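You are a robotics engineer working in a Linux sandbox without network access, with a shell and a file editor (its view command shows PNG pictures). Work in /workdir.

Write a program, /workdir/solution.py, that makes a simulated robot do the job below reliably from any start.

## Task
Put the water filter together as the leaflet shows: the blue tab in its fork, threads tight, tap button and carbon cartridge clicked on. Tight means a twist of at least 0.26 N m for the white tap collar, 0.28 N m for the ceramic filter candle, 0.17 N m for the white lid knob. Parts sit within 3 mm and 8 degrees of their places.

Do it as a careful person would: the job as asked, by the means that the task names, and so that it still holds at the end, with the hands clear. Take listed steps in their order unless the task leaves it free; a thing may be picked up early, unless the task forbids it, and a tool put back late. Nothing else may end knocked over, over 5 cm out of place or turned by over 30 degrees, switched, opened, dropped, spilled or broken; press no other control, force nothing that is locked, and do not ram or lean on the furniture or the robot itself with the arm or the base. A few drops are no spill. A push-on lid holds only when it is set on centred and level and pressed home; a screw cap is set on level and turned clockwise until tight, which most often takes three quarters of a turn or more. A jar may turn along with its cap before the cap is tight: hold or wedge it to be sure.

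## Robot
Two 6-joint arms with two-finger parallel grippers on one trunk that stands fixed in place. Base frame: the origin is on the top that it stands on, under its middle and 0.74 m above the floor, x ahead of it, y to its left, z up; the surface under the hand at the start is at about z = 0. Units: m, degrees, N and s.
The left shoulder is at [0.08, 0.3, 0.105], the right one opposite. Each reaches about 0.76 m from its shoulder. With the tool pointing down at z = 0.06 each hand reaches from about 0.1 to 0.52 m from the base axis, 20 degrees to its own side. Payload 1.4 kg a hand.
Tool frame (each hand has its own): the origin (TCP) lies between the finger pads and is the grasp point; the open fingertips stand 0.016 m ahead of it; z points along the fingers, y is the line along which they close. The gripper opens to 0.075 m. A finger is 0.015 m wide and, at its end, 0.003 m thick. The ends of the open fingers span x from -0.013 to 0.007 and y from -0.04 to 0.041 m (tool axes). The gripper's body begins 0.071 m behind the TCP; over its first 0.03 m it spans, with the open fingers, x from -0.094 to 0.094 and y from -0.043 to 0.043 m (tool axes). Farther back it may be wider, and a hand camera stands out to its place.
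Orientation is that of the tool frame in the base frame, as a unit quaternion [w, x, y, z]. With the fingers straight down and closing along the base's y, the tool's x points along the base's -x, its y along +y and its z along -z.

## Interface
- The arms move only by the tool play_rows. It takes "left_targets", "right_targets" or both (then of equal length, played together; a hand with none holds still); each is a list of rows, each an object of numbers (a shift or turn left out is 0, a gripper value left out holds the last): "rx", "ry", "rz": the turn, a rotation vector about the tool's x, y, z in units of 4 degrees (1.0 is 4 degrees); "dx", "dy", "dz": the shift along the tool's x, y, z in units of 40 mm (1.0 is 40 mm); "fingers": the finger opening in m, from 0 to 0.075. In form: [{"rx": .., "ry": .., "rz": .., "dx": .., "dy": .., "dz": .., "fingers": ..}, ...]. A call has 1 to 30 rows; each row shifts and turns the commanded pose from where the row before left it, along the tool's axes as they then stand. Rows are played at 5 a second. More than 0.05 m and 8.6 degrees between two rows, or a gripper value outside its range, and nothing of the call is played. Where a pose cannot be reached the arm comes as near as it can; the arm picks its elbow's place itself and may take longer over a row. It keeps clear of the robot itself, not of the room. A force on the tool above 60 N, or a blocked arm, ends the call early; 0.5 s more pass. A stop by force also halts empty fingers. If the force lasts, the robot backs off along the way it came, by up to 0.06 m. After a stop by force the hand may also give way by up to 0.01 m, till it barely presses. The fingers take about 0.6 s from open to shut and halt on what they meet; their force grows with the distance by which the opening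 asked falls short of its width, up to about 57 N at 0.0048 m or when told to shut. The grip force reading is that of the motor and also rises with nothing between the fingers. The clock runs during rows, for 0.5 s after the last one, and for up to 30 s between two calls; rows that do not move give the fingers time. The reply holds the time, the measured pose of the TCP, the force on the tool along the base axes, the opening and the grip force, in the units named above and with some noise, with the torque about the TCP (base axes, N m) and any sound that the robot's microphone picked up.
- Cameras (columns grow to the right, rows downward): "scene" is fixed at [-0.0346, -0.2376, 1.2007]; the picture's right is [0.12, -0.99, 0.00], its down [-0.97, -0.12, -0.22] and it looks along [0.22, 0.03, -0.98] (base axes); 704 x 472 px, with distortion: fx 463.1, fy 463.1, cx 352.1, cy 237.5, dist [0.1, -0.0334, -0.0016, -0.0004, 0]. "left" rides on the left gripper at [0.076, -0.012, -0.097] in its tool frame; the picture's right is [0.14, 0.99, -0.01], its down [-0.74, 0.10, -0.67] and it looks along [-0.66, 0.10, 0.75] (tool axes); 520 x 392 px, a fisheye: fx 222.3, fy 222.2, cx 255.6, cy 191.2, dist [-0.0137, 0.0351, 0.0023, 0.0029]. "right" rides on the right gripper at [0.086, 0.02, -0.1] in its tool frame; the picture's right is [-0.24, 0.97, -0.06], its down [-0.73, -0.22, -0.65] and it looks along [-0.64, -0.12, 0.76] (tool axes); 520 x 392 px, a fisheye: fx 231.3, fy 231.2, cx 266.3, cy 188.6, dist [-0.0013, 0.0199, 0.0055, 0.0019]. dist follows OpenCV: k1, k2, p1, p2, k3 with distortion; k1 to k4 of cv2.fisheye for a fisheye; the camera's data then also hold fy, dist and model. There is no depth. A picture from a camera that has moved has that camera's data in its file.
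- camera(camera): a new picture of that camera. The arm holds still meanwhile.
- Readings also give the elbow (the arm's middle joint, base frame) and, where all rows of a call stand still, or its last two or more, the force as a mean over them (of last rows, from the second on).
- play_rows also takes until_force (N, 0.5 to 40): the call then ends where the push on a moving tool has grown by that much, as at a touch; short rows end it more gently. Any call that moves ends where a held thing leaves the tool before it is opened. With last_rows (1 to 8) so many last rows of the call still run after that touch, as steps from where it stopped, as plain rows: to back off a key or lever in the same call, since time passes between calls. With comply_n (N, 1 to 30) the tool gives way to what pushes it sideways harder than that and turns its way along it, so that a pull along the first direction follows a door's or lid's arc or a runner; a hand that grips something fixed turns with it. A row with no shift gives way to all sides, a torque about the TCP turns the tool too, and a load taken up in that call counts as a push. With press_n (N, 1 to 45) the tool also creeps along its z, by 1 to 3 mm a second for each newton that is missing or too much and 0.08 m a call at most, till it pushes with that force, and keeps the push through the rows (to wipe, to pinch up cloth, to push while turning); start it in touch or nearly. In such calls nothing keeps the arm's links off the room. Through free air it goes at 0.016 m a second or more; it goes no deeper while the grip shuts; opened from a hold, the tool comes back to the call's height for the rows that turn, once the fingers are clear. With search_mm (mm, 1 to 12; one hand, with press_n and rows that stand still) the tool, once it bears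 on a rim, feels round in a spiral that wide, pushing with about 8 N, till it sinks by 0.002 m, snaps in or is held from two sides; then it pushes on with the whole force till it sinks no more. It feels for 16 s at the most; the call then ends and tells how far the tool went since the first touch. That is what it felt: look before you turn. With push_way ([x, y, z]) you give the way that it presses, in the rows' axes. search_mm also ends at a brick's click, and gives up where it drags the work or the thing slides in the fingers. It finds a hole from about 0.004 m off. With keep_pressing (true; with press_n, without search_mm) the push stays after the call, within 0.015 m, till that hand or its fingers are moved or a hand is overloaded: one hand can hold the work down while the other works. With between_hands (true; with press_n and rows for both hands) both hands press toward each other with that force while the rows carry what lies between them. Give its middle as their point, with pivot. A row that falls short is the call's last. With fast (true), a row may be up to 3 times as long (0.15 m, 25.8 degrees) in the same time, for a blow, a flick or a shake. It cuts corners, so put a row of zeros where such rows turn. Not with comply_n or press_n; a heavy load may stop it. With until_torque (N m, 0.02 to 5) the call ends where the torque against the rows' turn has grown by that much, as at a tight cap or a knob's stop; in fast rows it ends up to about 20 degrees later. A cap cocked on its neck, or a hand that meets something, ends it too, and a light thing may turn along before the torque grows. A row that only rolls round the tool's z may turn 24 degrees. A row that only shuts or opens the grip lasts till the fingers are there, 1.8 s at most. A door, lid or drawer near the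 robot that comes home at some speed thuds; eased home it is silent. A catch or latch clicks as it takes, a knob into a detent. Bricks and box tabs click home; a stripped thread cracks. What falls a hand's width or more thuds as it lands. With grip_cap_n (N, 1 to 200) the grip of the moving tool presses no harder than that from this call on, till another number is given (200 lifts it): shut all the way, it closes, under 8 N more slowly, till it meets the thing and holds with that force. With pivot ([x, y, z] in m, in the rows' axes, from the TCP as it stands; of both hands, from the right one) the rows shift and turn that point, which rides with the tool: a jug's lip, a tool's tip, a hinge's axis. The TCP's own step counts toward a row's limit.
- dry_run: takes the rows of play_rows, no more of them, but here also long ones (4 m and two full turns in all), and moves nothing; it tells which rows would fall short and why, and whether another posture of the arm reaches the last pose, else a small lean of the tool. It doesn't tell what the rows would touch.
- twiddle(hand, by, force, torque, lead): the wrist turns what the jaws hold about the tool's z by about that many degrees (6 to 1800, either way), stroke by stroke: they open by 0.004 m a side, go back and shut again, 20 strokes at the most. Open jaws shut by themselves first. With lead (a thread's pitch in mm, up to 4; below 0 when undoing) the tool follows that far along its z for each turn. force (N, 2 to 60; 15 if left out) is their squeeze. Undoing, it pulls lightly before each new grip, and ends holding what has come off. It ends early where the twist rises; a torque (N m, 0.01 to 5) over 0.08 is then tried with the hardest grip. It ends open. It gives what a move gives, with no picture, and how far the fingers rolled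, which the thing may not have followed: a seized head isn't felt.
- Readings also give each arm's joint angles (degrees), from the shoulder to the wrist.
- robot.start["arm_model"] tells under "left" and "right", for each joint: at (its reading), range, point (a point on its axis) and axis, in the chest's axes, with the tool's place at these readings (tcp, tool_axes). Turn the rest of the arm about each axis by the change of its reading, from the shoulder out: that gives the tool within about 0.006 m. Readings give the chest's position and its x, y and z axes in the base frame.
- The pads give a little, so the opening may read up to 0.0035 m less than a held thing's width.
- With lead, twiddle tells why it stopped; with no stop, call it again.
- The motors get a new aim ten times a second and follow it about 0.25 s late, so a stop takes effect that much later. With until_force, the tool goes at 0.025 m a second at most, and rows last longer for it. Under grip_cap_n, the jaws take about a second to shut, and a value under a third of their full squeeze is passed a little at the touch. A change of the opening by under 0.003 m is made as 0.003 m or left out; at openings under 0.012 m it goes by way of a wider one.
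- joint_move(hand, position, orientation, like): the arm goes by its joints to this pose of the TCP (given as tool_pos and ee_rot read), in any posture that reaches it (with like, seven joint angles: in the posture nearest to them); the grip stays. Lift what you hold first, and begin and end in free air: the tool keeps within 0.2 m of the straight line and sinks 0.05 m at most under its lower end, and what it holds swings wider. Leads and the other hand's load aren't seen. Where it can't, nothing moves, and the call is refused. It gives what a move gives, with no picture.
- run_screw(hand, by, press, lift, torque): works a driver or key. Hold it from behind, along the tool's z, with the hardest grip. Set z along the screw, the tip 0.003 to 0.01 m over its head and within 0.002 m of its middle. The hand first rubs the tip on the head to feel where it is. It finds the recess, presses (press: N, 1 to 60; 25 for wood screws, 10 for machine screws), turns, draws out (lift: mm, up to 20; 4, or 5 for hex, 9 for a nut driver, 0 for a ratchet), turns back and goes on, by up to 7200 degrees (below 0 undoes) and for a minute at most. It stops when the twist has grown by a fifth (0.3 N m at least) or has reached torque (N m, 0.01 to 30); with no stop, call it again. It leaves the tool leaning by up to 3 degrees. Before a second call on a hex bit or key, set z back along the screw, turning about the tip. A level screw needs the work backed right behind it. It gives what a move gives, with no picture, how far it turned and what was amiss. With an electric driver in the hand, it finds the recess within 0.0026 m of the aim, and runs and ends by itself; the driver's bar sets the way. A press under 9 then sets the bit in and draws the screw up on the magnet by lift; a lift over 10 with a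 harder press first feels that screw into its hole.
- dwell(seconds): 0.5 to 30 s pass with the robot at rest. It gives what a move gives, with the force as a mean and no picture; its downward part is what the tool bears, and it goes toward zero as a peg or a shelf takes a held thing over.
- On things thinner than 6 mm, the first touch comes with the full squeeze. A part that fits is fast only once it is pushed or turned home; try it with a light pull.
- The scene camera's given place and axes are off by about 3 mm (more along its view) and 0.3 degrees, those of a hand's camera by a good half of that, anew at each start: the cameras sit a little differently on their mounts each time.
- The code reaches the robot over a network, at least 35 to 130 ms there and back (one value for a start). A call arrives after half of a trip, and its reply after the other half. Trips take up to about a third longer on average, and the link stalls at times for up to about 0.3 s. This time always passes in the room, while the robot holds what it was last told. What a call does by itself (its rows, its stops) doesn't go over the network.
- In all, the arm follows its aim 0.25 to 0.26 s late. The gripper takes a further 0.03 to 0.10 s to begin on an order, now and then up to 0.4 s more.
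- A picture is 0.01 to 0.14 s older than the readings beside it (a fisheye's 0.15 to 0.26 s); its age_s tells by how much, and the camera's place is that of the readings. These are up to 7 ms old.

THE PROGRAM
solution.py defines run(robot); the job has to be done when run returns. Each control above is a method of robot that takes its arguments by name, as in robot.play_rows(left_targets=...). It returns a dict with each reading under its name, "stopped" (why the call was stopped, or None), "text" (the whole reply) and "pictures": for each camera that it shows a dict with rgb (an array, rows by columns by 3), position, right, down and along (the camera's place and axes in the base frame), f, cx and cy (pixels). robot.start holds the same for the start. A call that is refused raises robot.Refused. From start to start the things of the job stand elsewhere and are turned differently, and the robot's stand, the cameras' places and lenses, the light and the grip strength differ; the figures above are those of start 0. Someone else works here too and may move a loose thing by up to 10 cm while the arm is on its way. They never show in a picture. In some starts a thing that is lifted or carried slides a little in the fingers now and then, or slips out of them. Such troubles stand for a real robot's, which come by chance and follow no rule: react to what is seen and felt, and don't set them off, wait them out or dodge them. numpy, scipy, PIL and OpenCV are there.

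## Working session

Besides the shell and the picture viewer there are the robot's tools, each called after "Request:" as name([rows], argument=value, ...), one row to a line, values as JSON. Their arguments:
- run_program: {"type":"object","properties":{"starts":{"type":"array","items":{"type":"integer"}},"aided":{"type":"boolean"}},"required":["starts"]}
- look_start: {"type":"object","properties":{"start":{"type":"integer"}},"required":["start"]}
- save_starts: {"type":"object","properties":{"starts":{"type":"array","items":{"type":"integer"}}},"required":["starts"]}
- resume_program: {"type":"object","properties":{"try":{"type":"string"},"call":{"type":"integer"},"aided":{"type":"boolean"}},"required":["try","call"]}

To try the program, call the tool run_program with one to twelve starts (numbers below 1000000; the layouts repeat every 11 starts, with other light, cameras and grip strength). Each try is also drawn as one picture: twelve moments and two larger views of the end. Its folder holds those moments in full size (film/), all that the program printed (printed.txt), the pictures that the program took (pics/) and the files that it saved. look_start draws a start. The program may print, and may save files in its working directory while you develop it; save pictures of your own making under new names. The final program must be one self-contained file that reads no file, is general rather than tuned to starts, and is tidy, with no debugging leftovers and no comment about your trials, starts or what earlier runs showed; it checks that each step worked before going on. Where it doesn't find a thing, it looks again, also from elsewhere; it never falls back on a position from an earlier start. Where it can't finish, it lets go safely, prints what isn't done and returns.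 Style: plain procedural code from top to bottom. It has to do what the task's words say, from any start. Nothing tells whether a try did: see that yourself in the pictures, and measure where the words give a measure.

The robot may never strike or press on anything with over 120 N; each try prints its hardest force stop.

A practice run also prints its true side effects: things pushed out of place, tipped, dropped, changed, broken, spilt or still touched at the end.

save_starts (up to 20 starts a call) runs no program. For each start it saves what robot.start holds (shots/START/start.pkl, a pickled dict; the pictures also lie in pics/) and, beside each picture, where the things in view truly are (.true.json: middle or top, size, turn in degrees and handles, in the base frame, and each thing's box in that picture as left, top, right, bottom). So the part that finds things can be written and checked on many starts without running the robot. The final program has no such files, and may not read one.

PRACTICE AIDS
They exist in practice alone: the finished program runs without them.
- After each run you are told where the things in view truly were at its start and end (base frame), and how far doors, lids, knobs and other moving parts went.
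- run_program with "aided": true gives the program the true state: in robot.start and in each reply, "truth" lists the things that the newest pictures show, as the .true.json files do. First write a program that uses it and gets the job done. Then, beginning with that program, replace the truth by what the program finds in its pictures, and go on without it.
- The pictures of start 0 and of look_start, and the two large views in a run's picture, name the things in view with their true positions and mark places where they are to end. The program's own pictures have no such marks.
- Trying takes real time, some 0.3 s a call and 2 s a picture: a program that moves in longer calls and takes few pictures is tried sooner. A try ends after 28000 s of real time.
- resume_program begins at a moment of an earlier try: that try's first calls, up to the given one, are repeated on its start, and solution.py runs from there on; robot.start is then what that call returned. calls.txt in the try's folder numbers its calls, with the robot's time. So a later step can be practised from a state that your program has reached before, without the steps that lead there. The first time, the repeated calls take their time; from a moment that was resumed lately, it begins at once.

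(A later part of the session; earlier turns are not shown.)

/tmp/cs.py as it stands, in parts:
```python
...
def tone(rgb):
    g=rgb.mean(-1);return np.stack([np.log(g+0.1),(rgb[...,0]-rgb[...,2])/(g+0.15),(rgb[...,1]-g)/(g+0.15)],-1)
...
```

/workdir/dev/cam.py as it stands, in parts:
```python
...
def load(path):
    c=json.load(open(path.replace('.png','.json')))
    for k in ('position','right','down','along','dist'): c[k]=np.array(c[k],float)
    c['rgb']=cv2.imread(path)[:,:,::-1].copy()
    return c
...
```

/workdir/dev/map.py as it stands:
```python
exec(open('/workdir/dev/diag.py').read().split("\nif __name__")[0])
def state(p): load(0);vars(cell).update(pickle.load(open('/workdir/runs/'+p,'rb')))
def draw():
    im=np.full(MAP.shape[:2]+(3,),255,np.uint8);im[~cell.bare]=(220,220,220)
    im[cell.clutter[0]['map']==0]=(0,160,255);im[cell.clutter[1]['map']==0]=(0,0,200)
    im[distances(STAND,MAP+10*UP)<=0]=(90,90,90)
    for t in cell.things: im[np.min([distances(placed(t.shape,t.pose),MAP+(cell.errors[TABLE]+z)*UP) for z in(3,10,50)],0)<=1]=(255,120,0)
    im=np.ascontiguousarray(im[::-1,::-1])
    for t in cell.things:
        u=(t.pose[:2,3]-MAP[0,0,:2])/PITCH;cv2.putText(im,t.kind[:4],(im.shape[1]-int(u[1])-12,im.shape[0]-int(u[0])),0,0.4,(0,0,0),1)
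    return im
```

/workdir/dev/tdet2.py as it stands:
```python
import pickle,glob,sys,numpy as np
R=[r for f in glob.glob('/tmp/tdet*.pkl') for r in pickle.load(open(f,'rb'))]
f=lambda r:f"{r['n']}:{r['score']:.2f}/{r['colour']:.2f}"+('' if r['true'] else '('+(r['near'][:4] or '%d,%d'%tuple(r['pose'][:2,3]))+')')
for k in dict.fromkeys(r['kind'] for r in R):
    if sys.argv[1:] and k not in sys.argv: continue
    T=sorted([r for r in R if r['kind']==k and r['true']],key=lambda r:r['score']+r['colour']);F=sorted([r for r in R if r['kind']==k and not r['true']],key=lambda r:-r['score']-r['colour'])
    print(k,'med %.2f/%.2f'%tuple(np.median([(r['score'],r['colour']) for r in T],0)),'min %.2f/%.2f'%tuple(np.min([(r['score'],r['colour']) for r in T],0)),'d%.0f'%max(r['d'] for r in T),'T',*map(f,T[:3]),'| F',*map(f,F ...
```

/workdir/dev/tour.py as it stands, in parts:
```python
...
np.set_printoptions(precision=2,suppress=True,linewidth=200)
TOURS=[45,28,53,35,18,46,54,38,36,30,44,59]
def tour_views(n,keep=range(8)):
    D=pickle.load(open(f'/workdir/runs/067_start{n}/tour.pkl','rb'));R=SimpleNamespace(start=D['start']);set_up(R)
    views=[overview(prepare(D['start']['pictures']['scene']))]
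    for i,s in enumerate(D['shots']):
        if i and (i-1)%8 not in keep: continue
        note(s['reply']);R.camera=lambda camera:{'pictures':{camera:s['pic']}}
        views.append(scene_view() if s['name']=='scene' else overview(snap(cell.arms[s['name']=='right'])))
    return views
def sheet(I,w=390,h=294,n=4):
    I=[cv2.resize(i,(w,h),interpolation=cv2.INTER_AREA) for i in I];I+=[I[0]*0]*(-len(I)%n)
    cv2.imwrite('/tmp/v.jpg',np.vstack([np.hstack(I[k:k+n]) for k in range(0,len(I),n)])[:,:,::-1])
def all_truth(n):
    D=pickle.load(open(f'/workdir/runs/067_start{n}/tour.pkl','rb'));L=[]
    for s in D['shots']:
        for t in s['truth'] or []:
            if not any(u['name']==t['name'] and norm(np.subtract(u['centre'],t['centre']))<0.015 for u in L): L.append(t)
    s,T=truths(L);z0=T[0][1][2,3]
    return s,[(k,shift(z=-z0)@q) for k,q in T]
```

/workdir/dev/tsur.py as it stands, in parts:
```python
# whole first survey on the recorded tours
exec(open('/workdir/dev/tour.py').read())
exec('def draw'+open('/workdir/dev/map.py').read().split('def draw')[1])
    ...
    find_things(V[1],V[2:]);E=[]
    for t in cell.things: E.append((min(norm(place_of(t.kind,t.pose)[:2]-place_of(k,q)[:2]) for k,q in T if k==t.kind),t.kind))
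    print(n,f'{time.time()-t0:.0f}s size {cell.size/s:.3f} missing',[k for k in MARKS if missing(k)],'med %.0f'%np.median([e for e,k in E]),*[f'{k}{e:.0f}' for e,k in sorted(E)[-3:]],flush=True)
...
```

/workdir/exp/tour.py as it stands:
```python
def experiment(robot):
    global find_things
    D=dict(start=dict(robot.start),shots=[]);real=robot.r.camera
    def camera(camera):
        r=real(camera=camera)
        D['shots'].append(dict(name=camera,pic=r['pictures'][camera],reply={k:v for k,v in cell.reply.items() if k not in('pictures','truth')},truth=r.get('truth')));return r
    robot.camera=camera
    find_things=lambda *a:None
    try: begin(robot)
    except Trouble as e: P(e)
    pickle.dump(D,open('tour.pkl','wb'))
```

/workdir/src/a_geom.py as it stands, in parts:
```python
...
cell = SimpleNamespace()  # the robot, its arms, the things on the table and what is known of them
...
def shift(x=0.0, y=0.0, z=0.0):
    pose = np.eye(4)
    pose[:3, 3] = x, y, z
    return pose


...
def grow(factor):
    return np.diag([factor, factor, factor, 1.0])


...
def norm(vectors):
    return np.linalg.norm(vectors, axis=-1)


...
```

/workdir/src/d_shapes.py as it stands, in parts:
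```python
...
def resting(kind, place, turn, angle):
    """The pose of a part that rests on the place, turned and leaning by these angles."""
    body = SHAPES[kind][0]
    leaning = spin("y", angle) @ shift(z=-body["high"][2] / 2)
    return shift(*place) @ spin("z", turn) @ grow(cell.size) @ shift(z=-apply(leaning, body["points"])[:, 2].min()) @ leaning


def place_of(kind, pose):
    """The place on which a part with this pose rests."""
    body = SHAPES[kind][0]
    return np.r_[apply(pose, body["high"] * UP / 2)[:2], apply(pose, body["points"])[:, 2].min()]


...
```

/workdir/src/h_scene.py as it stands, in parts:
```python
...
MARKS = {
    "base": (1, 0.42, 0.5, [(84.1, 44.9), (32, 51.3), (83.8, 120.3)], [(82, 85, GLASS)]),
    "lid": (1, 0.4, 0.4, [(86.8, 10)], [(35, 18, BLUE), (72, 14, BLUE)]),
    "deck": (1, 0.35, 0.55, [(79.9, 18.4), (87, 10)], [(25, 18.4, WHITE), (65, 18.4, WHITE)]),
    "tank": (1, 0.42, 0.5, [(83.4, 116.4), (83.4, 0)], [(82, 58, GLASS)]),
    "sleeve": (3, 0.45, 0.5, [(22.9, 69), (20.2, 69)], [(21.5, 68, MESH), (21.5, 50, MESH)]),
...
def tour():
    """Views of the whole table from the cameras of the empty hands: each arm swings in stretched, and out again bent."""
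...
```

Request:
run_program(starts=[45,28,53,35,18,54,38,36,30,44,59,42], aided=true)

```text
start 45: the program ran to its end; ended at 87 s after 55 calls; force stops 0; side effects: none; picture: runs/068_start45/film.png
truly, at the start (base frame, m): filter base middle [0.375, -0.085, 0.055], turned -92.0 degrees; red tap seal middle [0.402, -0.522, -0.007], turned -153.0 degrees; mineral stone cartridge middle [0.315, 0.079, 0.011], turned -59.0 degrees; candle deck middle [0.494, 0.333, 0.013], turned -74.0 degrees; black rubber washer middle [0.318, -0.426, -0.007], turned -156.0 degrees; blue mesh sleeve middle [0.539, 0.001, 0.025], turned -160.0 degrees; black rubber washer middle [0.121, 0.121, -0.007], turned 76.0 degrees; blue mesh sleeve middle [0.228, -0.465, 0.025], turned 158.0 degrees; black rubber washer middle [0.189, -0.243, -0.007], turned 2.0 degrees; blue mesh sleeve middle [0.496, -0.498, 0.025], turned 3.0 degrees; clear upper tank middle [0.477, 0.133, 0.049], turned -70.0 degrees; blue filter lid middle [0.481, -0.332, 0.014], turned -141.0 degrees; white tap collar middle [0.118, 0.215, 0.001], turned 51.0 degrees; blue tap button middle [0.26, 0.262, 0.0], turned -105.0 degrees; black carbon cartridge middle [0.263, 0.35, 0.005], turned 139.0 degrees; ceramic filter candle middle [0.154, -0.406, 0.009], turned -76.0 degrees
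truly, at the end (base frame, m): filter base middle [0.375, -0.085, 0.055], turned -92.0 degrees; red tap seal middle [0.402, -0.522, -0.007], turned -153.0 degrees; tap spindle middle [0.152, 0.049, 0.021], turned 112.0 degrees; mineral stone cartridge middle [0.315, 0.079, 0.011], turned -59.0 degrees; candle deck middle [0.494, 0.333, 0.013], turned -74.0 degrees; black rubber washer middle [0.318, -0.426, -0.007], turned -156.0 degrees; blue mesh sleeve middle [0.539, 0.001, 0.025], turned -160.0 degrees; black rubber washer middle [0.121, 0.121, -0.007], turned 76.0 degrees; blue mesh sleeve middle [0.228, -0.465, 0.025], turned 158.0 degrees; black rubber washer middle [0.189, -0.243, -0.007], turned 2.0 degrees; blue mesh sleeve middle [0.496, -0.498, 0.025], turned 3.0 degrees; clear upper tank middle [0.477, 0.133, 0.049], turned -70.0 degrees; blue filter lid middle [0.481, -0.332, 0.014], turned -141.0 degrees; white tap collar middle [0.118, 0.215, 0.001], turned 51.0 degrees; blue tap button middle [0.26, 0.262, 0.0], turned -105.0 degrees; black carbon cartridge middle [0.263, 0.35, 0.005], turned 139.0 degrees

start 28: the program ran to its end; ended at 87 s after 55 calls; force stops 0; side effects: none; picture: runs/068_start28/film.png
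truly, at the start (base frame, m): filter base middle [0.341, -0.016, 0.061], turned -78.0 degrees; red tap seal middle [0.172, -0.004, 0.001], turned -61.0 degrees; tap spindle middle [0.271, 0.136, 0.028], turned -157.0 degrees; mineral stone cartridge middle [0.338, 0.214, 0.018], turned -98.0 degrees; candle deck middle [0.508, 0.499, 0.021], turned -87.0 degrees; black rubber washer middle [0.202, 0.152, 0.001], turned -155.0 degrees; blue mesh sleeve middle [0.308, 0.333, 0.032], turned -130.0 degrees; black rubber washer middle [0.263, -0.179, 0.001], turned 176.0 degrees; blue mesh sleeve middle [0.369, -0.424, 0.032], turned 19.0 degrees; black rubber washer middle [0.207, -0.149, 0.001], turned -65.0 degrees; blue mesh sleeve middle [0.205, -0.398, 0.032], turned 137.0 degrees; clear upper tank middle [0.486, 0.231, 0.055], turned 175.0 degrees; blue filter lid middle [0.454, -0.236, 0.022], turned -30.0 degrees; white tap collar middle [0.354, 0.283, 0.009], turned -110.0 degrees; blue tap button middle [0.152, 0.076, 0.008], turned -144.0 degrees; black carbon cartridge middle [0.146, 0.404, 0.013], turned -171.0 degrees
truly, at the end (base frame, m): filter base middle [0.341, -0.016, 0.061], turned -78.0 degrees; tap spindle middle [0.271, 0.136, 0.028], turned -157.0 degrees; mineral stone cartridge middle [0.338, 0.214, 0.018], turned -98.0 degrees; candle deck middle [0.508, 0.499, 0.021], turned -87.0 degrees; black rubber washer middle [0.202, 0.152, 0.001], turned -155.0 degrees; blue mesh sleeve middle [0.308, 0.333, 0.032], turned -130.0 degrees; blue mesh sleeve middle [0.369, -0.424, 0.032], turned 19.0 degrees; clear upper tank middle [0.486, 0.231, 0.055], turned 175.0 degrees; blue filter lid middle [0.454, -0.236, 0.022], turned -30.0 degrees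; white tap collar middle [0.354, 0.283, 0.009], turned -110.0 degrees; blue tap button middle [0.152, 0.076, 0.008], turned -144.0 degrees; black carbon cartridge middle [0.146, 0.404, 0.013], turned -171.0 degrees; ceramic filter candle middle [0.501, -0.052, 0.017], turned -142.0 degrees; ceramic filter candle middle [0.5, 0.055, 0.017], turned -113.0 degrees; ceramic filter candle middle [0.158, -0.271, 0.017], turned -59.0 degrees; white lid knob middle [0.142, 0.293, 0.013], turned -165.0 degrees

start 53: the program ran to its end; ended at 89 s after 55 calls; force stops 0; side effects: none; picture: runs/068_start53/film.png
truly, at the start (base frame, m): filter base middle [0.312, 0.231, 0.054], turned -95.0 degrees; red tap seal middle [0.505, 0.275, -0.005], turned 63.0 degrees; tap spindle middle [0.514, 0.3, 0.021], turned -86.0 degrees; mineral stone cartridge middle [0.254, 0.499, 0.011], turned 105.0 degrees; candle deck middle [0.44, -0.009, 0.014], turned -83.0 degrees; black rubber washer middle [0.133, 0.077, -0.005], turned 144.0 degrees; blue mesh sleeve middle [0.001, 0.432, 0.026], turned 17.0 degrees; black rubber washer middle [0.089, -0.144, -0.005], turned -133.0 degrees; blue mesh sleeve middle [0.267, -0.111, 0.026], turned 35.0 degrees; black rubber washer middle [0.154, -0.041, -0.005], turned 17.0 degrees; blue mesh sleeve middle [0.575, -0.154, 0.026], turned -46.0 degrees; clear upper tank middle [0.413, 0.429, 0.048], turned -100.0 degrees; blue filter lid middle [0.515, 0.69, 0.015], turned -47.0 degrees; white tap collar middle [0.18, 0.519, 0.002], turned 179.0 degrees; blue tap button middle [0.263, 0.378, 0.001], turned -179.0 degrees; black carbon cartridge middle [0.158, 0.627, 0.006], turned -75.0 degrees
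truly, at the end (base frame, m): filter base middle [0.312, 0.231, 0.054], turned -95.0 degrees; red tap seal middle [0.505, 0.275, -0.005], turned 63.0 degrees; tap spindle middle [0.514, 0.3, 0.021], turned -86.0 degrees; mineral stone cartridge middle [0.254, 0.499, 0.011], turned 105.0 degrees; candle deck middle [0.44, -0.009, 0.014], turned -83.0 degrees; black rubber washer middle [0.133, 0.077, -0.005], turned 144.0 degrees; blue mesh sleeve middle [0.001, 0.432, 0.026], turned 17.0 degrees; blue mesh sleeve middle [0.267, -0.111, 0.026], turned 35.0 degrees; black rubber washer middle [0.154, -0.041, -0.005], turned 17.0 degrees; blue mesh sleeve middle [0.575, -0.154, 0.026], turned -46.0 degrees; clear upper tank middle [0.413, 0.429, 0.048], turned -100.0 degrees; blue filter lid middle [0.515, 0.69, 0.015], turned -47.0 degrees; white tap collar middle [0.18, 0.519, 0.002], turned 179.0 degrees; blue tap button middle [0.263, 0.378, 0.001], turned -179.0 degrees; black carbon cartridge middle [0.158, 0.627, 0.006], turned -75.0 degrees; ceramic filter candle middle [0.343, -0.151, 0.01], turned 98.0 degrees

start 35: the program ran to its end; ended at 88 s after 55 calls; force stops 0; side effects: none; picture: runs/068_start35/film.png
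truly, at the start (base frame, m): filter base middle [0.363, 0.059, 0.055], turned -97.0 degrees; red tap seal middle [0.322, -0.067, -0.001], turned -79.0 degrees; tap spindle middle [0.164, 0.047, 0.024], turned 4.0 degrees; mineral stone cartridge middle [0.503, 0.117, 0.015], turned -28.0 degrees; candle deck middle [0.465, -0.134, 0.017], turned -71.0 degrees; black rubber washer middle [0.287, -0.167, -0.001], turned 15.0 degrees; blue mesh sleeve middle [0.109, 0.188, 0.028], turned 135.0 degrees; black rubber washer middle [0.173, -0.008, -0.001], turned -139.0 degrees; blue mesh sleeve middle [0.278, -0.311, 0.028], turned 27.0 degrees; black rubber washer middle [0.255, -0.23, -0.001], turned -100.0 degrees; blue mesh sleeve middle [0.101, -0.067, 0.028], turned 83.0 degrees; clear upper tank middle [0.425, 0.285, 0.049], turned -77.0 degrees; blue filter lid middle [0.645, 0.426, 0.018], turned -172.0 degrees; blue tap button middle [0.23, 0.219, 0.005], turned -95.0 degrees; black carbon cartridge middle [0.389, 0.541, 0.01], turned -3.0 degrees; ceramic filter candle middle [0.551, -0.01, 0.014], turned 162.0 degrees
truly, at the end (base frame, m): filter base middle [0.363, 0.059, 0.055], turned -97.0 degrees; red tap seal middle [0.322, -0.067, -0.001], turned -79.0 degrees; tap spindle middle [0.164, 0.047, 0.024], turned 4.0 degrees; mineral stone cartridge middle [0.503, 0.117, 0.015], turned -28.0 degrees; candle deck middle [0.465, -0.134, 0.017], turned -71.0 degrees; black rubber washer middle [0.287, -0.167, -0.001], turned 15.0 degrees; blue mesh sleeve middle [0.109, 0.188, 0.028], turned 135.0 degrees; blue mesh sleeve middle [0.278, -0.311, 0.028], turned 27.0 degrees; black rubber washer middle [0.255, -0.23, -0.001], turned -100.0 degrees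; clear upper tank middle [0.425, 0.285, 0.049], turned -77.0 degrees; blue filter lid middle [0.645, 0.426, 0.018], turned -172.0 degrees; white tap collar middle [0.092, 0.417, 0.006], turned 143.0 degrees; blue tap button middle [0.23, 0.219, 0.005], turned -95.0 degrees; black carbon cartridge middle [0.389, 0.541, 0.01], turned -3.0 degrees; ceramic filter candle middle [0.551, -0.01, 0.014], turned 162.0 degrees; ceramic filter candle middle [0.448, -0.285, 0.014], turned -167.0 degrees

start 18: the program ran to its end; ended at 87 s after 55 calls; force stops 0; side effects: none; picture: runs/068_start18/film.png
truly, at the start (base frame, m): filter base middle [0.366, 0.205, 0.061], turned -110.0 degrees; red tap seal middle [0.138, 0.043, 0.0], turned -23.0 degrees; tap spindle middle [0.492, 0.26, 0.028], turned 59.0 degrees; mineral stone cartridge middle [0.135, 0.426, 0.017], turned -68.0 degrees; candle deck middle [0.456, -0.036, 0.02], turned -99.0 degrees; black rubber washer middle [0.228, 0.446, 0.0], turned 98.0 degrees; blue mesh sleeve middle [0.394, 0.592, 0.032], turned 59.0 degrees; black rubber washer middle [0.457, -0.215, 0.0], turned 81.0 degrees; blue mesh sleeve middle [0.267, -0.164, 0.032], turned -127.0 degrees; black rubber washer middle [0.336, 0.021, 0.0], turned -161.0 degrees; blue mesh sleeve middle [0.189, -0.253, 0.032], turned -16.0 degrees; clear upper tank middle [0.491, 0.39, 0.055], turned -95.0 degrees; blue filter lid middle [0.689, 0.572, 0.021], turned -67.0 degrees; white tap collar middle [0.308, 0.3, 0.008], turned -58.0 degrees; blue tap button middle [0.167, 0.339, 0.007], turned 124.0 degrees; black carbon cartridge middle [0.259, 0.62, 0.012], turned -8.0 degrees
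truly, at the end (base frame, m): filter base middle [0.366, 0.205, 0.061], turned -110.0 degrees; red tap seal middle [0.138, 0.043, 0.0], turned -23.0 degrees; tap spindle middle [0.492, 0.26, 0.028], turned 59.0 degrees; mineral stone cartridge middle [0.135, 0.426, 0.017], turned -68.0 degrees; candle deck middle [0.456, -0.036, 0.02], turned -99.0 degrees; black rubber washer middle [0.228, 0.446, 0.0], turned 98.0 degrees; blue mesh sleeve middle [0.394, 0.592, 0.032], turned 59.0 degrees; black rubber washer middle [0.457, -0.215, 0.0], turned 81.0 degrees; blue mesh sleeve middle [0.267, -0.164, 0.032], turned -127.0 degrees; black rubber washer middle [0.336, 0.021, 0.0], turned -161.0 degrees; blue mesh sleeve middle [0.189, -0.253, 0.032], turned -16.0 degrees; clear upper tank middle [0.491, 0.39, 0.055], turned -95.0 degrees; blue filter lid middle [0.689, 0.572, 0.021], turned -67.0 degrees; white tap collar middle [0.308, 0.3, 0.008], turned -58.0 degrees; blue tap button middle [0.167, 0.339, 0.007], turned 124.0 degrees; black carbon cartridge middle [0.259, 0.62, 0.012], turned -8.0 degrees

start 54: the program ran to its end; ended at 88 s after 55 calls; force stops 0; side effects: none; picture: runs/068_start54/film.png
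truly, at the start (base frame, m): filter base middle [0.336, 0.236, 0.058], turned -80.0 degrees; red tap seal middle [0.481, 0.26, -0.001], turned -37.0 degrees; tap spindle middle [0.328, -0.095, 0.025], turned 177.0 degrees; mineral stone cartridge middle [0.345, 0.61, 0.016], turned 162.0 degrees; candle deck middle [0.482, 0.0, 0.018], turned -86.0 degrees; black rubber washer middle [0.043, 0.608, -0.001], turned 9.0 degrees; blue mesh sleeve middle [0.146, 0.378, 0.029], turned -166.0 degrees; black rubber washer middle [0.145, -0.049, -0.001], turned -22.0 degrees; blue mesh sleeve middle [0.154, 0.009, 0.029], turned -14.0 degrees; black rubber washer middle [0.263, 0.123, -0.001], turned -101.0 degrees; blue mesh sleeve middle [0.143, 0.485, 0.029], turned 6.0 degrees; clear upper tank middle [0.445, 0.497, 0.052], turned -75.0 degrees; blue filter lid middle [0.607, 0.69, 0.019], turned -10.0 degrees; white tap collar middle [0.278, 0.482, 0.006], turned 30.0 degrees; blue tap button middle [0.229, 0.779, 0.005], turned 9.0 degrees; black carbon cartridge middle [0.483, 0.358, 0.011], turned 175.0 degrees
truly, at the end (base frame, m): filter base middle [0.336, 0.236, 0.058], turned -80.0 degrees; red tap seal middle [0.481, 0.26, -0.001], turned -37.0 degrees; tap spindle middle [0.328, -0.095, 0.025], turned 177.0 degrees; mineral stone cartridge middle [0.345, 0.61, 0.016], turned 162.0 degrees; candle deck middle [0.482, 0.0, 0.018], turned -86.0 degrees; black rubber washer middle [0.043, 0.608, -0.001], turned 9.0 degrees; blue mesh sleeve middle [0.146, 0.378, 0.029], turned -166.0 degrees; black rubber washer middle [0.145, -0.049, -0.001], turned -22.0 degrees; blue mesh sleeve middle [0.154, 0.009, 0.029], turned -14.0 degrees; black rubber washer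 middle [0.263, 0.123, -0.001], turned -101.0 degrees; blue mesh sleeve middle [0.143, 0.485, 0.029], turned 6.0 degrees; clear upper tank middle [0.445, 0.497, 0.052], turned -75.0 degrees; blue filter lid middle [0.607, 0.69, 0.019], turned -10.0 degrees; white tap collar middle [0.278, 0.482, 0.006], turned 30.0 degrees; blue tap button middle [0.229, 0.779, 0.005], turned 9.0 degrees; black carbon cartridge middle [0.483, 0.358, 0.011], turned 175.0 degrees

start 38: the program ran to its end; ended at 90 s after 55 calls; force stops 0; side effects: none; picture: runs/068_start38/film.png
truly, at the start (base frame, m): filter base middle [0.354, 0.237, 0.049], turned -97.0 degrees; red tap seal middle [0.479, -0.211, -0.006], turned -123.0 degrees; tap spindle middle [0.309, -0.053, 0.019], turned 138.0 degrees; mineral stone cartridge middle [0.149, 0.233, 0.01], turned -113.0 degrees; candle deck middle [0.622, 0.634, 0.012], turned -89.0 degrees; black rubber washer middle [0.265, 0.102, -0.006], turned -126.0 degrees; black rubber washer middle [0.06, 0.1, -0.006], turned -149.0 degrees; blue mesh sleeve middle [0.338, -0.107, 0.023], turned -107.0 degrees; black rubber washer middle [0.163, 0.151, -0.006], turned 130.0 degrees; blue mesh sleeve middle [0.267, 0.481, 0.023], turned 176.0 degrees; clear upper tank middle [0.559, 0.359, 0.043], turned -90.0 degrees; blue filter lid middle [0.469, -0.062, 0.013], turned 23.0 degrees; white tap collar middle [0.106, 0.527, 0.001], turned -155.0 degrees; blue tap button middle [0.269, 0.558, 0.0], turned -17.0 degrees; black carbon cartridge middle [0.402, 0.625, 0.005], turned -156.0 degrees; ceramic filter candle middle [0.559, 0.208, 0.009], turned 5.0 degrees
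truly, at the end (base frame, m): filter base middle [0.354, 0.237, 0.049], turned -97.0 degrees; red tap seal middle [0.479, -0.211, -0.006], turned -123.0 degrees; tap spindle middle [0.309, -0.053, 0.019], turned 138.0 degrees; mineral stone cartridge middle [0.149, 0.233, 0.01], turned -113.0 degrees; candle deck middle [0.622, 0.634, 0.012], turned -89.0 degrees; black rubber washer middle [0.265, 0.102, -0.006], turned -126.0 degrees; blue mesh sleeve middle [0.175, 0.336, 0.023], turned 33.0 degrees; black rubber washer middle [0.06, 0.1, -0.006], turned -149.0 degrees; blue mesh sleeve middle [0.338, -0.107, 0.023], turned -107.0 degrees; black rubber washer middle [0.163, 0.151, -0.006], turned 130.0 degrees; blue mesh sleeve middle [0.267, 0.481, 0.023], turned 176.0 degrees; clear upper tank middle [0.559, 0.359, 0.043], turned -90.0 degrees; blue filter lid middle [0.469, -0.062, 0.013], turned 23.0 degrees; white tap collar middle [0.106, 0.527, 0.001], turned -155.0 degrees; blue tap button middle [0.269, 0.558, 0.0], turned -17.0 degrees; black carbon cartridge middle [0.402, 0.625, 0.005], turned -156.0 degrees

start 36: the program ran to its end; ended at 89 s after 55 calls; force stops 0; side effects: none; picture: runs/068_start36/film.png
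truly, at the start (base frame, m): filter base middle [0.414, -0.049, 0.06], turned -75.0 degrees; tap spindle middle [0.463, -0.379, 0.028], turned 150.0 degrees; mineral stone cartridge middle [0.149, 0.201, 0.018], turned -159.0 degrees; candle deck middle [0.583, 0.403, 0.02], turned -77.0 degrees; black rubber washer middle [0.337, 0.147, 0.001], turned 64.0 degrees; blue mesh sleeve middle [0.384, 0.47, 0.032], turned 106.0 degrees; black rubber washer middle [0.132, -0.417, 0.001], turned 30.0 degrees; blue mesh sleeve middle [0.331, 0.42, 0.032], turned 93.0 degrees; black rubber washer middle [0.308, -0.311, 0.001], turned 119.0 degrees; blue mesh sleeve middle [0.092, -0.127, 0.032], turned -43.0 degrees; clear upper tank middle [0.473, 0.207, 0.054], turned -116.0 degrees; blue filter lid middle [0.447, -0.239, 0.021], turned 84.0 degrees; white tap collar middle [0.253, 0.299, 0.008], turned -9.0 degrees; blue tap button middle [0.156, 0.35, 0.007], turned -50.0 degrees; black carbon cartridge middle [0.391, 0.362, 0.013], turned -98.0 degrees; ceramic filter candle middle [0.332, -0.173, 0.017], turned -96.0 degrees
truly, at the end (base frame, m): filter base middle [0.414, -0.049, 0.06], turned -75.0 degrees; red tap seal middle [0.135, -0.32, 0.001], turned -10.0 degrees; tap spindle middle [0.463, -0.379, 0.028], turned 150.0 degrees; mineral stone cartridge middle [0.149, 0.201, 0.018], turned -159.0 degrees; candle deck middle [0.583, 0.403, 0.02], turned -77.0 degrees; black rubber washer middle [0.337, 0.147, 0.001], turned 64.0 degrees; blue mesh sleeve middle [0.384, 0.47, 0.032], turned 106.0 degrees; black rubber washer middle [0.132, -0.417, 0.001], turned 30.0 degrees; blue mesh sleeve middle [0.331, 0.42, 0.032], turned 93.0 degrees; black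 rubber washer middle [0.308, -0.311, 0.001], turned 119.0 degrees; blue mesh sleeve middle [0.092, -0.127, 0.032], turned -43.0 degrees; clear upper tank middle [0.473, 0.207, 0.054], turned -116.0 degrees; blue filter lid middle [0.447, -0.239, 0.021], turned 84.0 degrees; white tap collar middle [0.253, 0.299, 0.008], turned -9.0 degrees; blue tap button middle [0.156, 0.35, 0.007], turned -50.0 degrees; black carbon cartridge middle [0.391, 0.362, 0.013], turned -98.0 degrees

start 30: the program ran to its end; ended at 86 s after 55 calls; force stops 0; side effects: none; picture: runs/068_start30/film.png
truly, at the start (base frame, m): filter base middle [0.359, 0.028, 0.05], turned -103.0 degrees; red tap seal middle [0.234, -0.375, -0.005], turned -130.0 degrees; tap spindle middle [0.309, 0.198, 0.02], turned 177.0 degrees; mineral stone cartridge middle [0.34, 0.265, 0.01], turned 116.0 degrees; candle deck middle [0.466, -0.165, 0.013], turned -107.0 degrees; black rubber washer middle [0.154, -0.212, -0.005], turned -33.0 degrees; blue mesh sleeve middle [0.273, 0.532, 0.023], turned 3.0 degrees; black rubber washer middle [0.537, -0.065, -0.005], turned 138.0 degrees; blue mesh sleeve middle [0.32, -0.383, 0.023], turned -86.0 degrees; black rubber washer middle [0.567, 0.041, -0.005], turned 94.0 degrees; blue mesh sleeve middle [0.311, -0.281, 0.023], turned -15.0 degrees; clear upper tank middle [0.496, 0.247, 0.044], turned -92.0 degrees; blue filter lid middle [0.569, 0.486, 0.013], turned 12.0 degrees; white tap collar middle [0.166, 0.088, 0.002], turned 109.0 degrees; blue tap button middle [0.329, 0.318, 0.0], turned 132.0 degrees; black carbon cartridge middle [0.329, 0.395, 0.006], turned 162.0 degrees
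truly, at the end (base frame, m): filter base middle [0.359, 0.028, 0.05], turned -103.0 degrees; red tap seal middle [0.234, -0.375, -0.005], turned -130.0 degrees; tap spindle middle [0.309, 0.198, 0.02], turned 177.0 degrees; mineral stone cartridge middle [0.34, 0.265, 0.01], turned 116.0 degrees; candle deck middle [0.466, -0.165, 0.013], turned -107.0 degrees; black rubber washer middle [0.154, -0.212, -0.005], turned -33.0 degrees; blue mesh sleeve middle [0.273, 0.532, 0.023], turned 3.0 degrees; black rubber washer middle [0.537, -0.065, -0.005], turned 138.0 degrees; blue mesh sleeve middle [0.32, -0.383, 0.023], turned -86.0 degrees; black rubber washer middle [0.567, 0.041, -0.005], turned 94.0 degrees; blue mesh sleeve middle [0.311, -0.281, 0.023], turned -15.0 degrees; clear upper tank middle [0.496, 0.247, 0.044], turned -92.0 degrees; blue filter lid middle [0.569, 0.486, 0.013], turned 12.0 degrees; white tap collar middle [0.166, 0.088, 0.002], turned 109.0 degrees; blue tap button middle [0.329, 0.318, 0.0], turned 132.0 degrees; black carbon cartridge middle [0.329, 0.395, 0.006], turned 162.0 degrees

start 44: the program ran to its end; ended at 87 s after 55 calls; force stops 0; side effects: none; picture: runs/068_start44/film.png
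truly, at the start (base frame, m): filter base middle [0.398, -0.194, 0.064], turned -82.0 degrees; red tap seal middle [0.329, -0.494, 0.002], turned -167.0 degrees; tap spindle middle [0.161, 0.115, 0.03], turned 110.0 degrees; mineral stone cartridge middle [0.317, 0.211, 0.02], turned -126.0 degrees; candle deck middle [0.486, -0.393, 0.022], turned -86.0 degrees; black rubber washer middle [0.283, -0.512, 0.002], turned -174.0 degrees; blue mesh sleeve middle [0.151, -0.019, 0.034], turned -142.0 degrees; black rubber washer middle [0.081, -0.131, 0.002], turned 48.0 degrees; blue mesh sleeve middle [0.116, -0.574, 0.034], turned -171.0 degrees; black rubber washer middle [0.034, 0.11, 0.002], turned 176.0 degrees; blue mesh sleeve middle [0.418, -0.643, 0.034], turned -134.0 degrees; clear upper tank middle [0.469, 0.047, 0.058], turned 0.0 degrees; blue filter lid middle [0.427, 0.297, 0.023], turned 59.0 degrees; white tap collar middle [0.213, -0.066, 0.01], turned -69.0 degrees; blue tap button middle [0.363, -0.07, 0.009], turned -110.0 degrees; black carbon cartridge middle [0.29, 0.137, 0.015], turned 42.0 degrees
truly, at the end (base frame, m): filter base middle [0.398, -0.194, 0.064], turned -82.0 degrees; red tap seal middle [0.329, -0.494, 0.002], turned -167.0 degrees; tap spindle middle [0.161, 0.115, 0.03], turned 110.0 degrees; mineral stone cartridge middle [0.317, 0.211, 0.02], turned -126.0 degrees; candle deck middle [0.486, -0.393, 0.022], turned -86.0 degrees; black rubber washer middle [0.283, -0.512, 0.002], turned -174.0 degrees; blue mesh sleeve middle [0.151, -0.019, 0.034], turned -142.0 degrees; black rubber washer middle [0.081, -0.131, 0.002], turned 48.0 degrees; blue mesh sleeve middle [0.116, -0.574, 0.034], turned -171.0 degrees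; black rubber washer middle [0.034, 0.11, 0.002], turned 176.0 degrees; blue mesh sleeve middle [0.418, -0.643, 0.034], turned -134.0 degrees; clear upper tank middle [0.469, 0.047, 0.058], turned 0.0 degrees; blue filter lid middle [0.427, 0.297, 0.023], turned 59.0 degrees; white tap collar middle [0.213, -0.066, 0.01], turned -69.0 degrees; blue tap button middle [0.363, -0.07, 0.009], turned -110.0 degrees; black carbon cartridge middle [0.29, 0.137, 0.015], turned 42.0 degrees

start 59: the program ran to its end; ended at 86 s after 55 calls; force stops 0; side effects: none; picture: runs/068_start59/film.png
truly, at the start (base frame, m): filter base middle [0.347, 0.131, 0.055], turned -91.0 degrees; red tap seal middle [0.23, 0.504, -0.004], turned 157.0 degrees; tap spindle middle [0.261, 0.635, 0.023], turned -12.0 degrees; mineral stone cartridge middle [0.386, 0.461, 0.013], turned 180.0 degrees; candle deck middle [0.445, -0.06, 0.015], turned -18.0 degrees; black rubber washer middle [0.121, -0.127, -0.004], turned -165.0 degrees; blue mesh sleeve middle [0.159, 0.54, 0.027], turned 58.0 degrees; black rubber washer middle [0.188, 0.046, -0.004], turned 137.0 degrees; blue mesh sleeve middle [0.239, -0.233, 0.027], turned -94.0 degrees; black rubber washer middle [0.352, -0.317, -0.004], turned -153.0 degrees; blue mesh sleeve middle [0.628, -0.153, 0.027], turned -40.0 degrees; clear upper tank middle [0.484, 0.375, 0.049], turned -87.0 degrees; blue filter lid middle [0.441, 0.624, 0.016], turned -83.0 degrees; white tap collar middle [0.361, 0.4, 0.003], turned 71.0 degrees; blue tap button middle [0.232, 0.315, 0.002], turned 1.0 degrees; black carbon cartridge middle [0.343, 0.344, 0.008], turned 21.0 degrees
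truly, at the end (base frame, m): filter base middle [0.347, 0.131, 0.055], turned -91.0 degrees; red tap seal middle [0.23, 0.504, -0.004], turned 157.0 degrees; tap spindle middle [0.261, 0.635, 0.023], turned -12.0 degrees; mineral stone cartridge middle [0.386, 0.461, 0.013], turned 180.0 degrees; candle deck middle [0.445, -0.06, 0.015], turned -18.0 degrees; black rubber washer middle [0.121, -0.127, -0.004], turned -165.0 degrees; blue mesh sleeve middle [0.159, 0.54, 0.027], turned 58.0 degrees; black rubber washer middle [0.188, 0.046, -0.004], turned 137.0 degrees; blue mesh sleeve middle [0.239, -0.233, 0.027], turned -94.0 degrees; black rubber washer middle [0.352, -0.317, -0.004], turned -153.0 degrees; blue mesh sleeve middle [0.628, -0.153, 0.027], turned -40.0 degrees; clear upper tank middle [0.484, 0.375, 0.049], turned -87.0 degrees; blue filter lid middle [0.441, 0.624, 0.016], turned -83.0 degrees; white tap collar middle [0.361, 0.4, 0.003], turned 71.0 degrees; blue tap button middle [0.232, 0.315, 0.002], turned 1.0 degrees; black carbon cartridge middle [0.343, 0.344, 0.008], turned 21.0 degrees

start 42: the program ran to its end; ended at 91 s after 55 calls; force stops 0; side effects: none; picture: runs/068_start42/film.png
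truly, at the start (base frame, m): filter base middle [0.312, 0.231, 0.054], turned -95.0 degrees; red tap seal middle [0.505, 0.275, -0.005], turned 63.0 degrees; tap spindle middle [0.514, 0.3, 0.021], turned -86.0 degrees; mineral stone cartridge middle [0.254, 0.499, 0.011], turned 105.0 degrees; candle deck middle [0.44, -0.009, 0.014], turned -83.0 degrees; black rubber washer middle [0.133, 0.077, -0.005], turned 144.0 degrees; blue mesh sleeve middle [0.001, 0.432, 0.026], turned 17.0 degrees; black rubber washer middle [0.089, -0.144, -0.005], turned -133.0 degrees; blue mesh sleeve middle [0.267, -0.111, 0.026], turned 35.0 degrees; black rubber washer middle [0.154, -0.041, -0.005], turned 17.0 degrees; blue mesh sleeve middle [0.575, -0.154, 0.026], turned -46.0 degrees; clear upper tank middle [0.413, 0.429, 0.048], turned -100.0 degrees; blue filter lid middle [0.515, 0.69, 0.015], turned -47.0 degrees; white tap collar middle [0.18, 0.519, 0.002], turned 179.0 degrees; blue tap button middle [0.263, 0.378, 0.001], turned -179.0 degrees; black carbon cartridge middle [0.158, 0.627, 0.006], turned -75.0 degrees
truly, at the end (base frame, m): filter base middle [0.312, 0.231, 0.054], turned -95.0 degrees; red tap seal middle [0.505, 0.275, -0.005], turned 63.0 degrees; tap spindle middle [0.514, 0.3, 0.021], turned -86.0 degrees; mineral stone cartridge middle [0.254, 0.499, 0.011], turned 105.0 degrees; candle deck middle [0.44, -0.009, 0.014], turned -83.0 degrees; black rubber washer middle [0.133, 0.077, -0.005], turned 144.0 degrees; blue mesh sleeve middle [0.001, 0.432, 0.026], turned 17.0 degrees; black rubber washer middle [0.089, -0.144, -0.005], turned -133.0 degrees; blue mesh sleeve middle [0.267, -0.111, 0.026], turned 35.0 degrees; black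 rubber washer middle [0.154, -0.041, -0.005], turned 17.0 degrees; blue mesh sleeve middle [0.575, -0.154, 0.026], turned -46.0 degrees; clear upper tank middle [0.413, 0.429, 0.048], turned -100.0 degrees; blue filter lid middle [0.515, 0.69, 0.015], turned -47.0 degrees; white tap collar middle [0.18, 0.519, 0.002], turned 179.0 degrees; blue tap button middle [0.263, 0.378, 0.001], turned -179.0 degrees; black carbon cartridge middle [0.158, 0.627, 0.006], turned -75.0 degrees
```

```bash
cd /workdir; python3 - <<'E'
s=open('dev/tour.py').read().replace('067_','068_').replace('TOURS=[45,28,53,35,18,46,','TOURS=[45,28,53,35,18,42,').replace("        if i and (i-1)%8 not in keep: continue\n","")
s=s.replace("    return s,[(k,shift(z=-z0)@q) for k,q in T]","""    T=[(k,shift(z=-z0)@q) for k,q in T];old=getattr(cell,'size',None);cell.size=s
    T=[(k,resting(k,q[:3,3],0,90) if k=='candle' else q) for k,q in T];cell.size=old
    for t in pickle.load(open(f'/workdir/dev/cells/cell{n%11}.pkl','rb'))['things']:
        if sum(k==t.kind for k,q in T)<MARKS[t.kind][0] and all(norm(place_of(k,q)[:2]-place_of(t.kind,t.pose)[:2])>25 for k,q in T if k==t.kind): T.append((t.kind,t.pose))
    if n%11==6: T.append(('knob',shift(142,293)@grow(s)))
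    return s,T""")
open('dev/tour.py','w').write(s)
s=open('dev/tsur.py').read().replace("for k,q in T if k==t.kind),t.kind))","for k,q in T+[(t.kind,np.eye(4))] if k==t.kind),t.kind))")
open('dev/tsur.py','w').write(s)
s=open('dev/tdet2.py').read().replace("f=lambda r:","R=list({(r['n'],r['kind'],tuple((r['pose'][:2,3]/15).round())):r for r in R}.values())\nf=lambda r:").replace("r['score']+r['colour']","r['score']*r['colour']").replace("-r['score']-r['colour']","-r['score']*r['colour']")
open('dev/tdet2.py','w').write(s)
E
rm -f /tmp/tdet*.pkl /tmp/cal*.pkl; export OMP_NUM_THREADS=1; (python3 dev/tsur.py 45 28 53 35 18 42 & python3 dev/tsur.py 54 38 36 30 44 59; wait) > /tmp/o.txt 2>&1; cat /tmp/o.txt; python3 dev/tdet2.py
```

```text
Still running in the background as job /tmp/bash_jobs.1000/553c661d722c (pid 13795).
```

```bash
cat /tmp/bash_jobs.1000/553c661d722c/stdout; cd /workdir; python3 -c "
import cv2,numpy as np
I=[cv2.resize(cv2.imread(f'/tmp/map{n}.png'),(556,275),interpolation=cv2.INTER_AREA) for n in (45,28,53,35,18,42,54,38,36,30,44,59)]
cv2.imwrite('/tmp/v.jpg',np.vstack([np.hstack(I[k:k+3]) for k in range(0,12,3)]))"
```

```text
54 153s size 0.996 missing [] med 2 button3 lid3 candle4
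45 155s size 0.997 missing [] med 3 base4 candle5 candle5
38 149s size 0.995 missing [] med 1 candle4 candle5 candle6
28 151s size 1.003 missing [] med 2 knob2 carbon3 deck4
36 140s size 1.000 missing [] med 2 candle6 candle7 candle7
/workdir/src/b_bodies.py:52: RuntimeWarning: overflow encountered in multiply
  return {"map": cv2.distanceTransform(np.uint8(~area), cv2.DIST_L2, 5) * PITCH, "pose": pose, "clear": True,
53 138s size 0.981 missing [] med 6 knob10 lid13 spindle185
30 135s size 0.988 missing [] med 3 candle9 candle12 candle17
35 137s size 1.006 missing [] med 4 carbon8 lid8 collar10
44 148s size 1.000 missing [] med 3 candle10 candle10 candle126
18 146s size 0.992 missing [] med 1 candle6 knob7 candle7
42 156s size 0.984 missing [] med 2 candle9 candle11 candle14
59 159s size 0.995 missing [] med 1 knob4 candle4 candle6
lid med 0.80/0.89 min 0.77/0.64 d13 T 44:0.83/0.64 28:0.80/0.73 45:0.80/0.75 | F
deck med 0.66/0.87 min 0.48/0.68 d13 T 42:0.48/0.68 38:0.55/0.83 18:0.66/0.77 | F 42:0.19/0.60(652,741) 53:0.13/0.64(354,724) 18:0.13/0.63(539,677) 36:0.13/0.63(23,152)
tank med 0.77/0.88 min 0.68/0.80 d5 T 44:0.71/0.80 28:0.68/0.88 53:0.74/0.81 | F 44:0.22/0.73(655,-480) 44:0.22/0.58(375,-674) 38:0.17/0.64(543,-674) 38:0.15/0.67(cand)
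sleeve med 0.84/0.83 min 0.71/0.68 d7 T 35:0.75/0.68 53:0.71/0.81 45:0.78/0.74 | F 54:0.51/0.76(621,86) 42:0.49/0.69(588,54) 44:0.51/0.65(629,-340) 53:0.49/0.68(582,52)
washer med 0.92/0.86 min 0.85/0.76 d7 T 28:0.85/0.77 44:0.89/0.77 59:0.93/0.76 | F 30:0.55/0.64(244,-605) 44:0.54/0.58(347,-830) 38:0.40/0.70(carb) 45:0.46/0.56(339,-744)
button med 0.92/0.90 min 0.86/0.85 d5 T 44:0.86/0.85 28:0.90/0.88 30:0.90/0.89 | F
candle med 0.56/0.84 min 0.15/0.45 d17 T 59:0.15/0.45 36:0.18/0.54 54:0.20/0.50 | F 44:0.69/0.80(169,-432) 30:0.28/0.55(409,-606) 54:0.34/0.45(475,-497) 18:0.30/0.46(384,-646)
collar med 0.87/0.86 min 0.65/0.75 d10 T 45:0.65/0.75 42:0.85/0.84 59:0.85/0.84 | F 54:0.36/0.58(476,-534) 28:0.34/0.53(310,-594) 45:0.38/0.46(256,-716) 18:0.32/0.53(386,-603)
seal med 0.81/0.84 min 0.64/0.62 d6 T 53:0.64/0.81 42:0.71/0.78 44:0.92/0.62 | F 54:0.82/0.42(551,-461) 18:0.86/0.39(473,-552) 38:0.88/0.35(453,-546) 59:0.87/0.34(526,-573)
knob med 0.90/0.91 min 0.66/0.82 d10 T 53:0.66/0.85 28:0.67/0.84 42:0.79/0.85 | F 54:0.52/0.89(mine) 44:0.56/0.82(306,-682) 30:0.53/0.86(189,-570) 44:0.54/0.84(360,-725)
mineral med 0.78/0.79 min 0.72/0.69 d3 T 36:0.74/0.70 59:0.77/0.69 18:0.75/0.72 | F 44:0.50/0.70(252,-801) 44:0.50/0.68(300,-684) 38:0.31/0.81(606,-24) 28:0.33/0.73(324,-511)
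carbon med 0.62/0.67 min 0.51/0.60 d8 T 28:0.51/0.60 36:0.51/0.67 30:0.51/0.69 | F 45:0.54/0.47(24,25) 54:0.45/0.51(544,-471) 36:0.40/0.56(36,17) 44:0.55/0.40(253,-801)
spindle med 0.46/0.85 min 0.32/0.70 d3 T 18:0.32/0.73 42:0.38/0.70 30:0.38/0.89 | F 30:0.41/0.83(192,-487) 30:0.42/0.79(289,-522) 38:0.46/0.72(258,-317) 30:0.38/0.80(244,-479)
```

View /tmp/v.jpg

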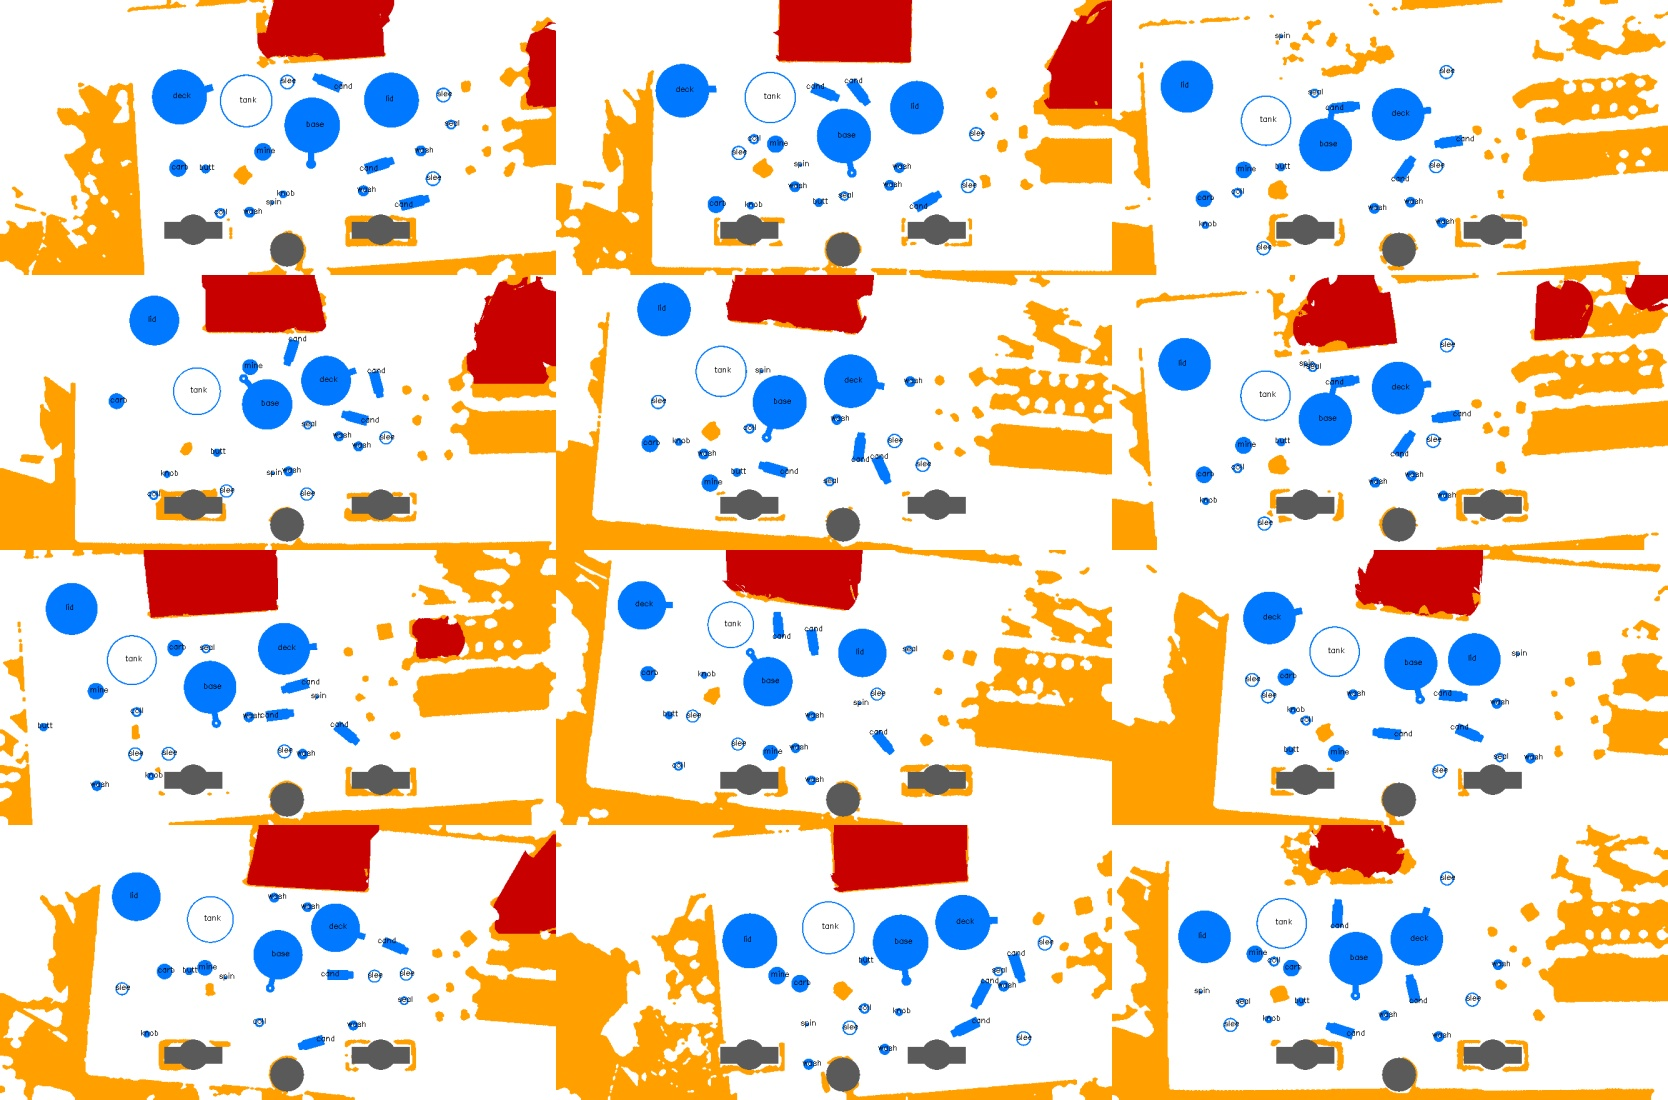

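```bash
cd /workdir; cat runs/0[56]*/log.txt | sed -e 's/  */ /g' | grep -E '\] examine view .* 5 -> fit' | sed -E 's/.*examine view ([a-z]+).*fit\(([0-9.-]+).*/\1 \2/' | sort | awk '{a[$1]=a[$1]" "$2;n[$1]++} END{for(k in a){split(a[k],v," ");print k,n[k],v[1],v[2],v[3],v[4],v[5],"med",v[int(n[k]/2)+1]}}'; cat > /tmp/t9.py <<'E'
exec(open('/workdir/dev/tour.py').read())
I=[]
for n in (53,59):
  V=tour_views(n)
  for i in (1,6,7):
    v=V[i];a=np.clip(v.rgb*170,0,255).astype(np.uint8);b=np.uint8(np.clip(128+128*v.tone[...,:1],0,255)).repeat(3,2);b[v.busy,0]=255;b[v.valid==0]=0;I+=[a,b]
sheet(I,260,196,6)
E
python3 /tmp/t9.py
```

```text
spindle 46 0.10 0.19 0.23 0.23 0.26 med 0.52
washer 15 0.40 0.71 0.78 0.79 0.79 med 0.80
mineral 41 0.08 0.10 0.12 0.12 0.13 med 0.28
candle 23 0.23 0.40 0.53 0.63 0.65 med 0.70
knob 3 0.53 0.61 0.78   med 0.61
carbon 3 0.43 0.49 0.58   med 0.49
seal 19 0.84 0.90 0.91 0.91 0.92 med 0.95
button 14 0.13 0.25 0.40 0.41 0.87 med 0.93
sleeve 14 0.30 0.30 0.59 0.60 0.85 med 0.86
collar 21 0.50 0.53 0.55 0.56 0.63 med 0.70
```

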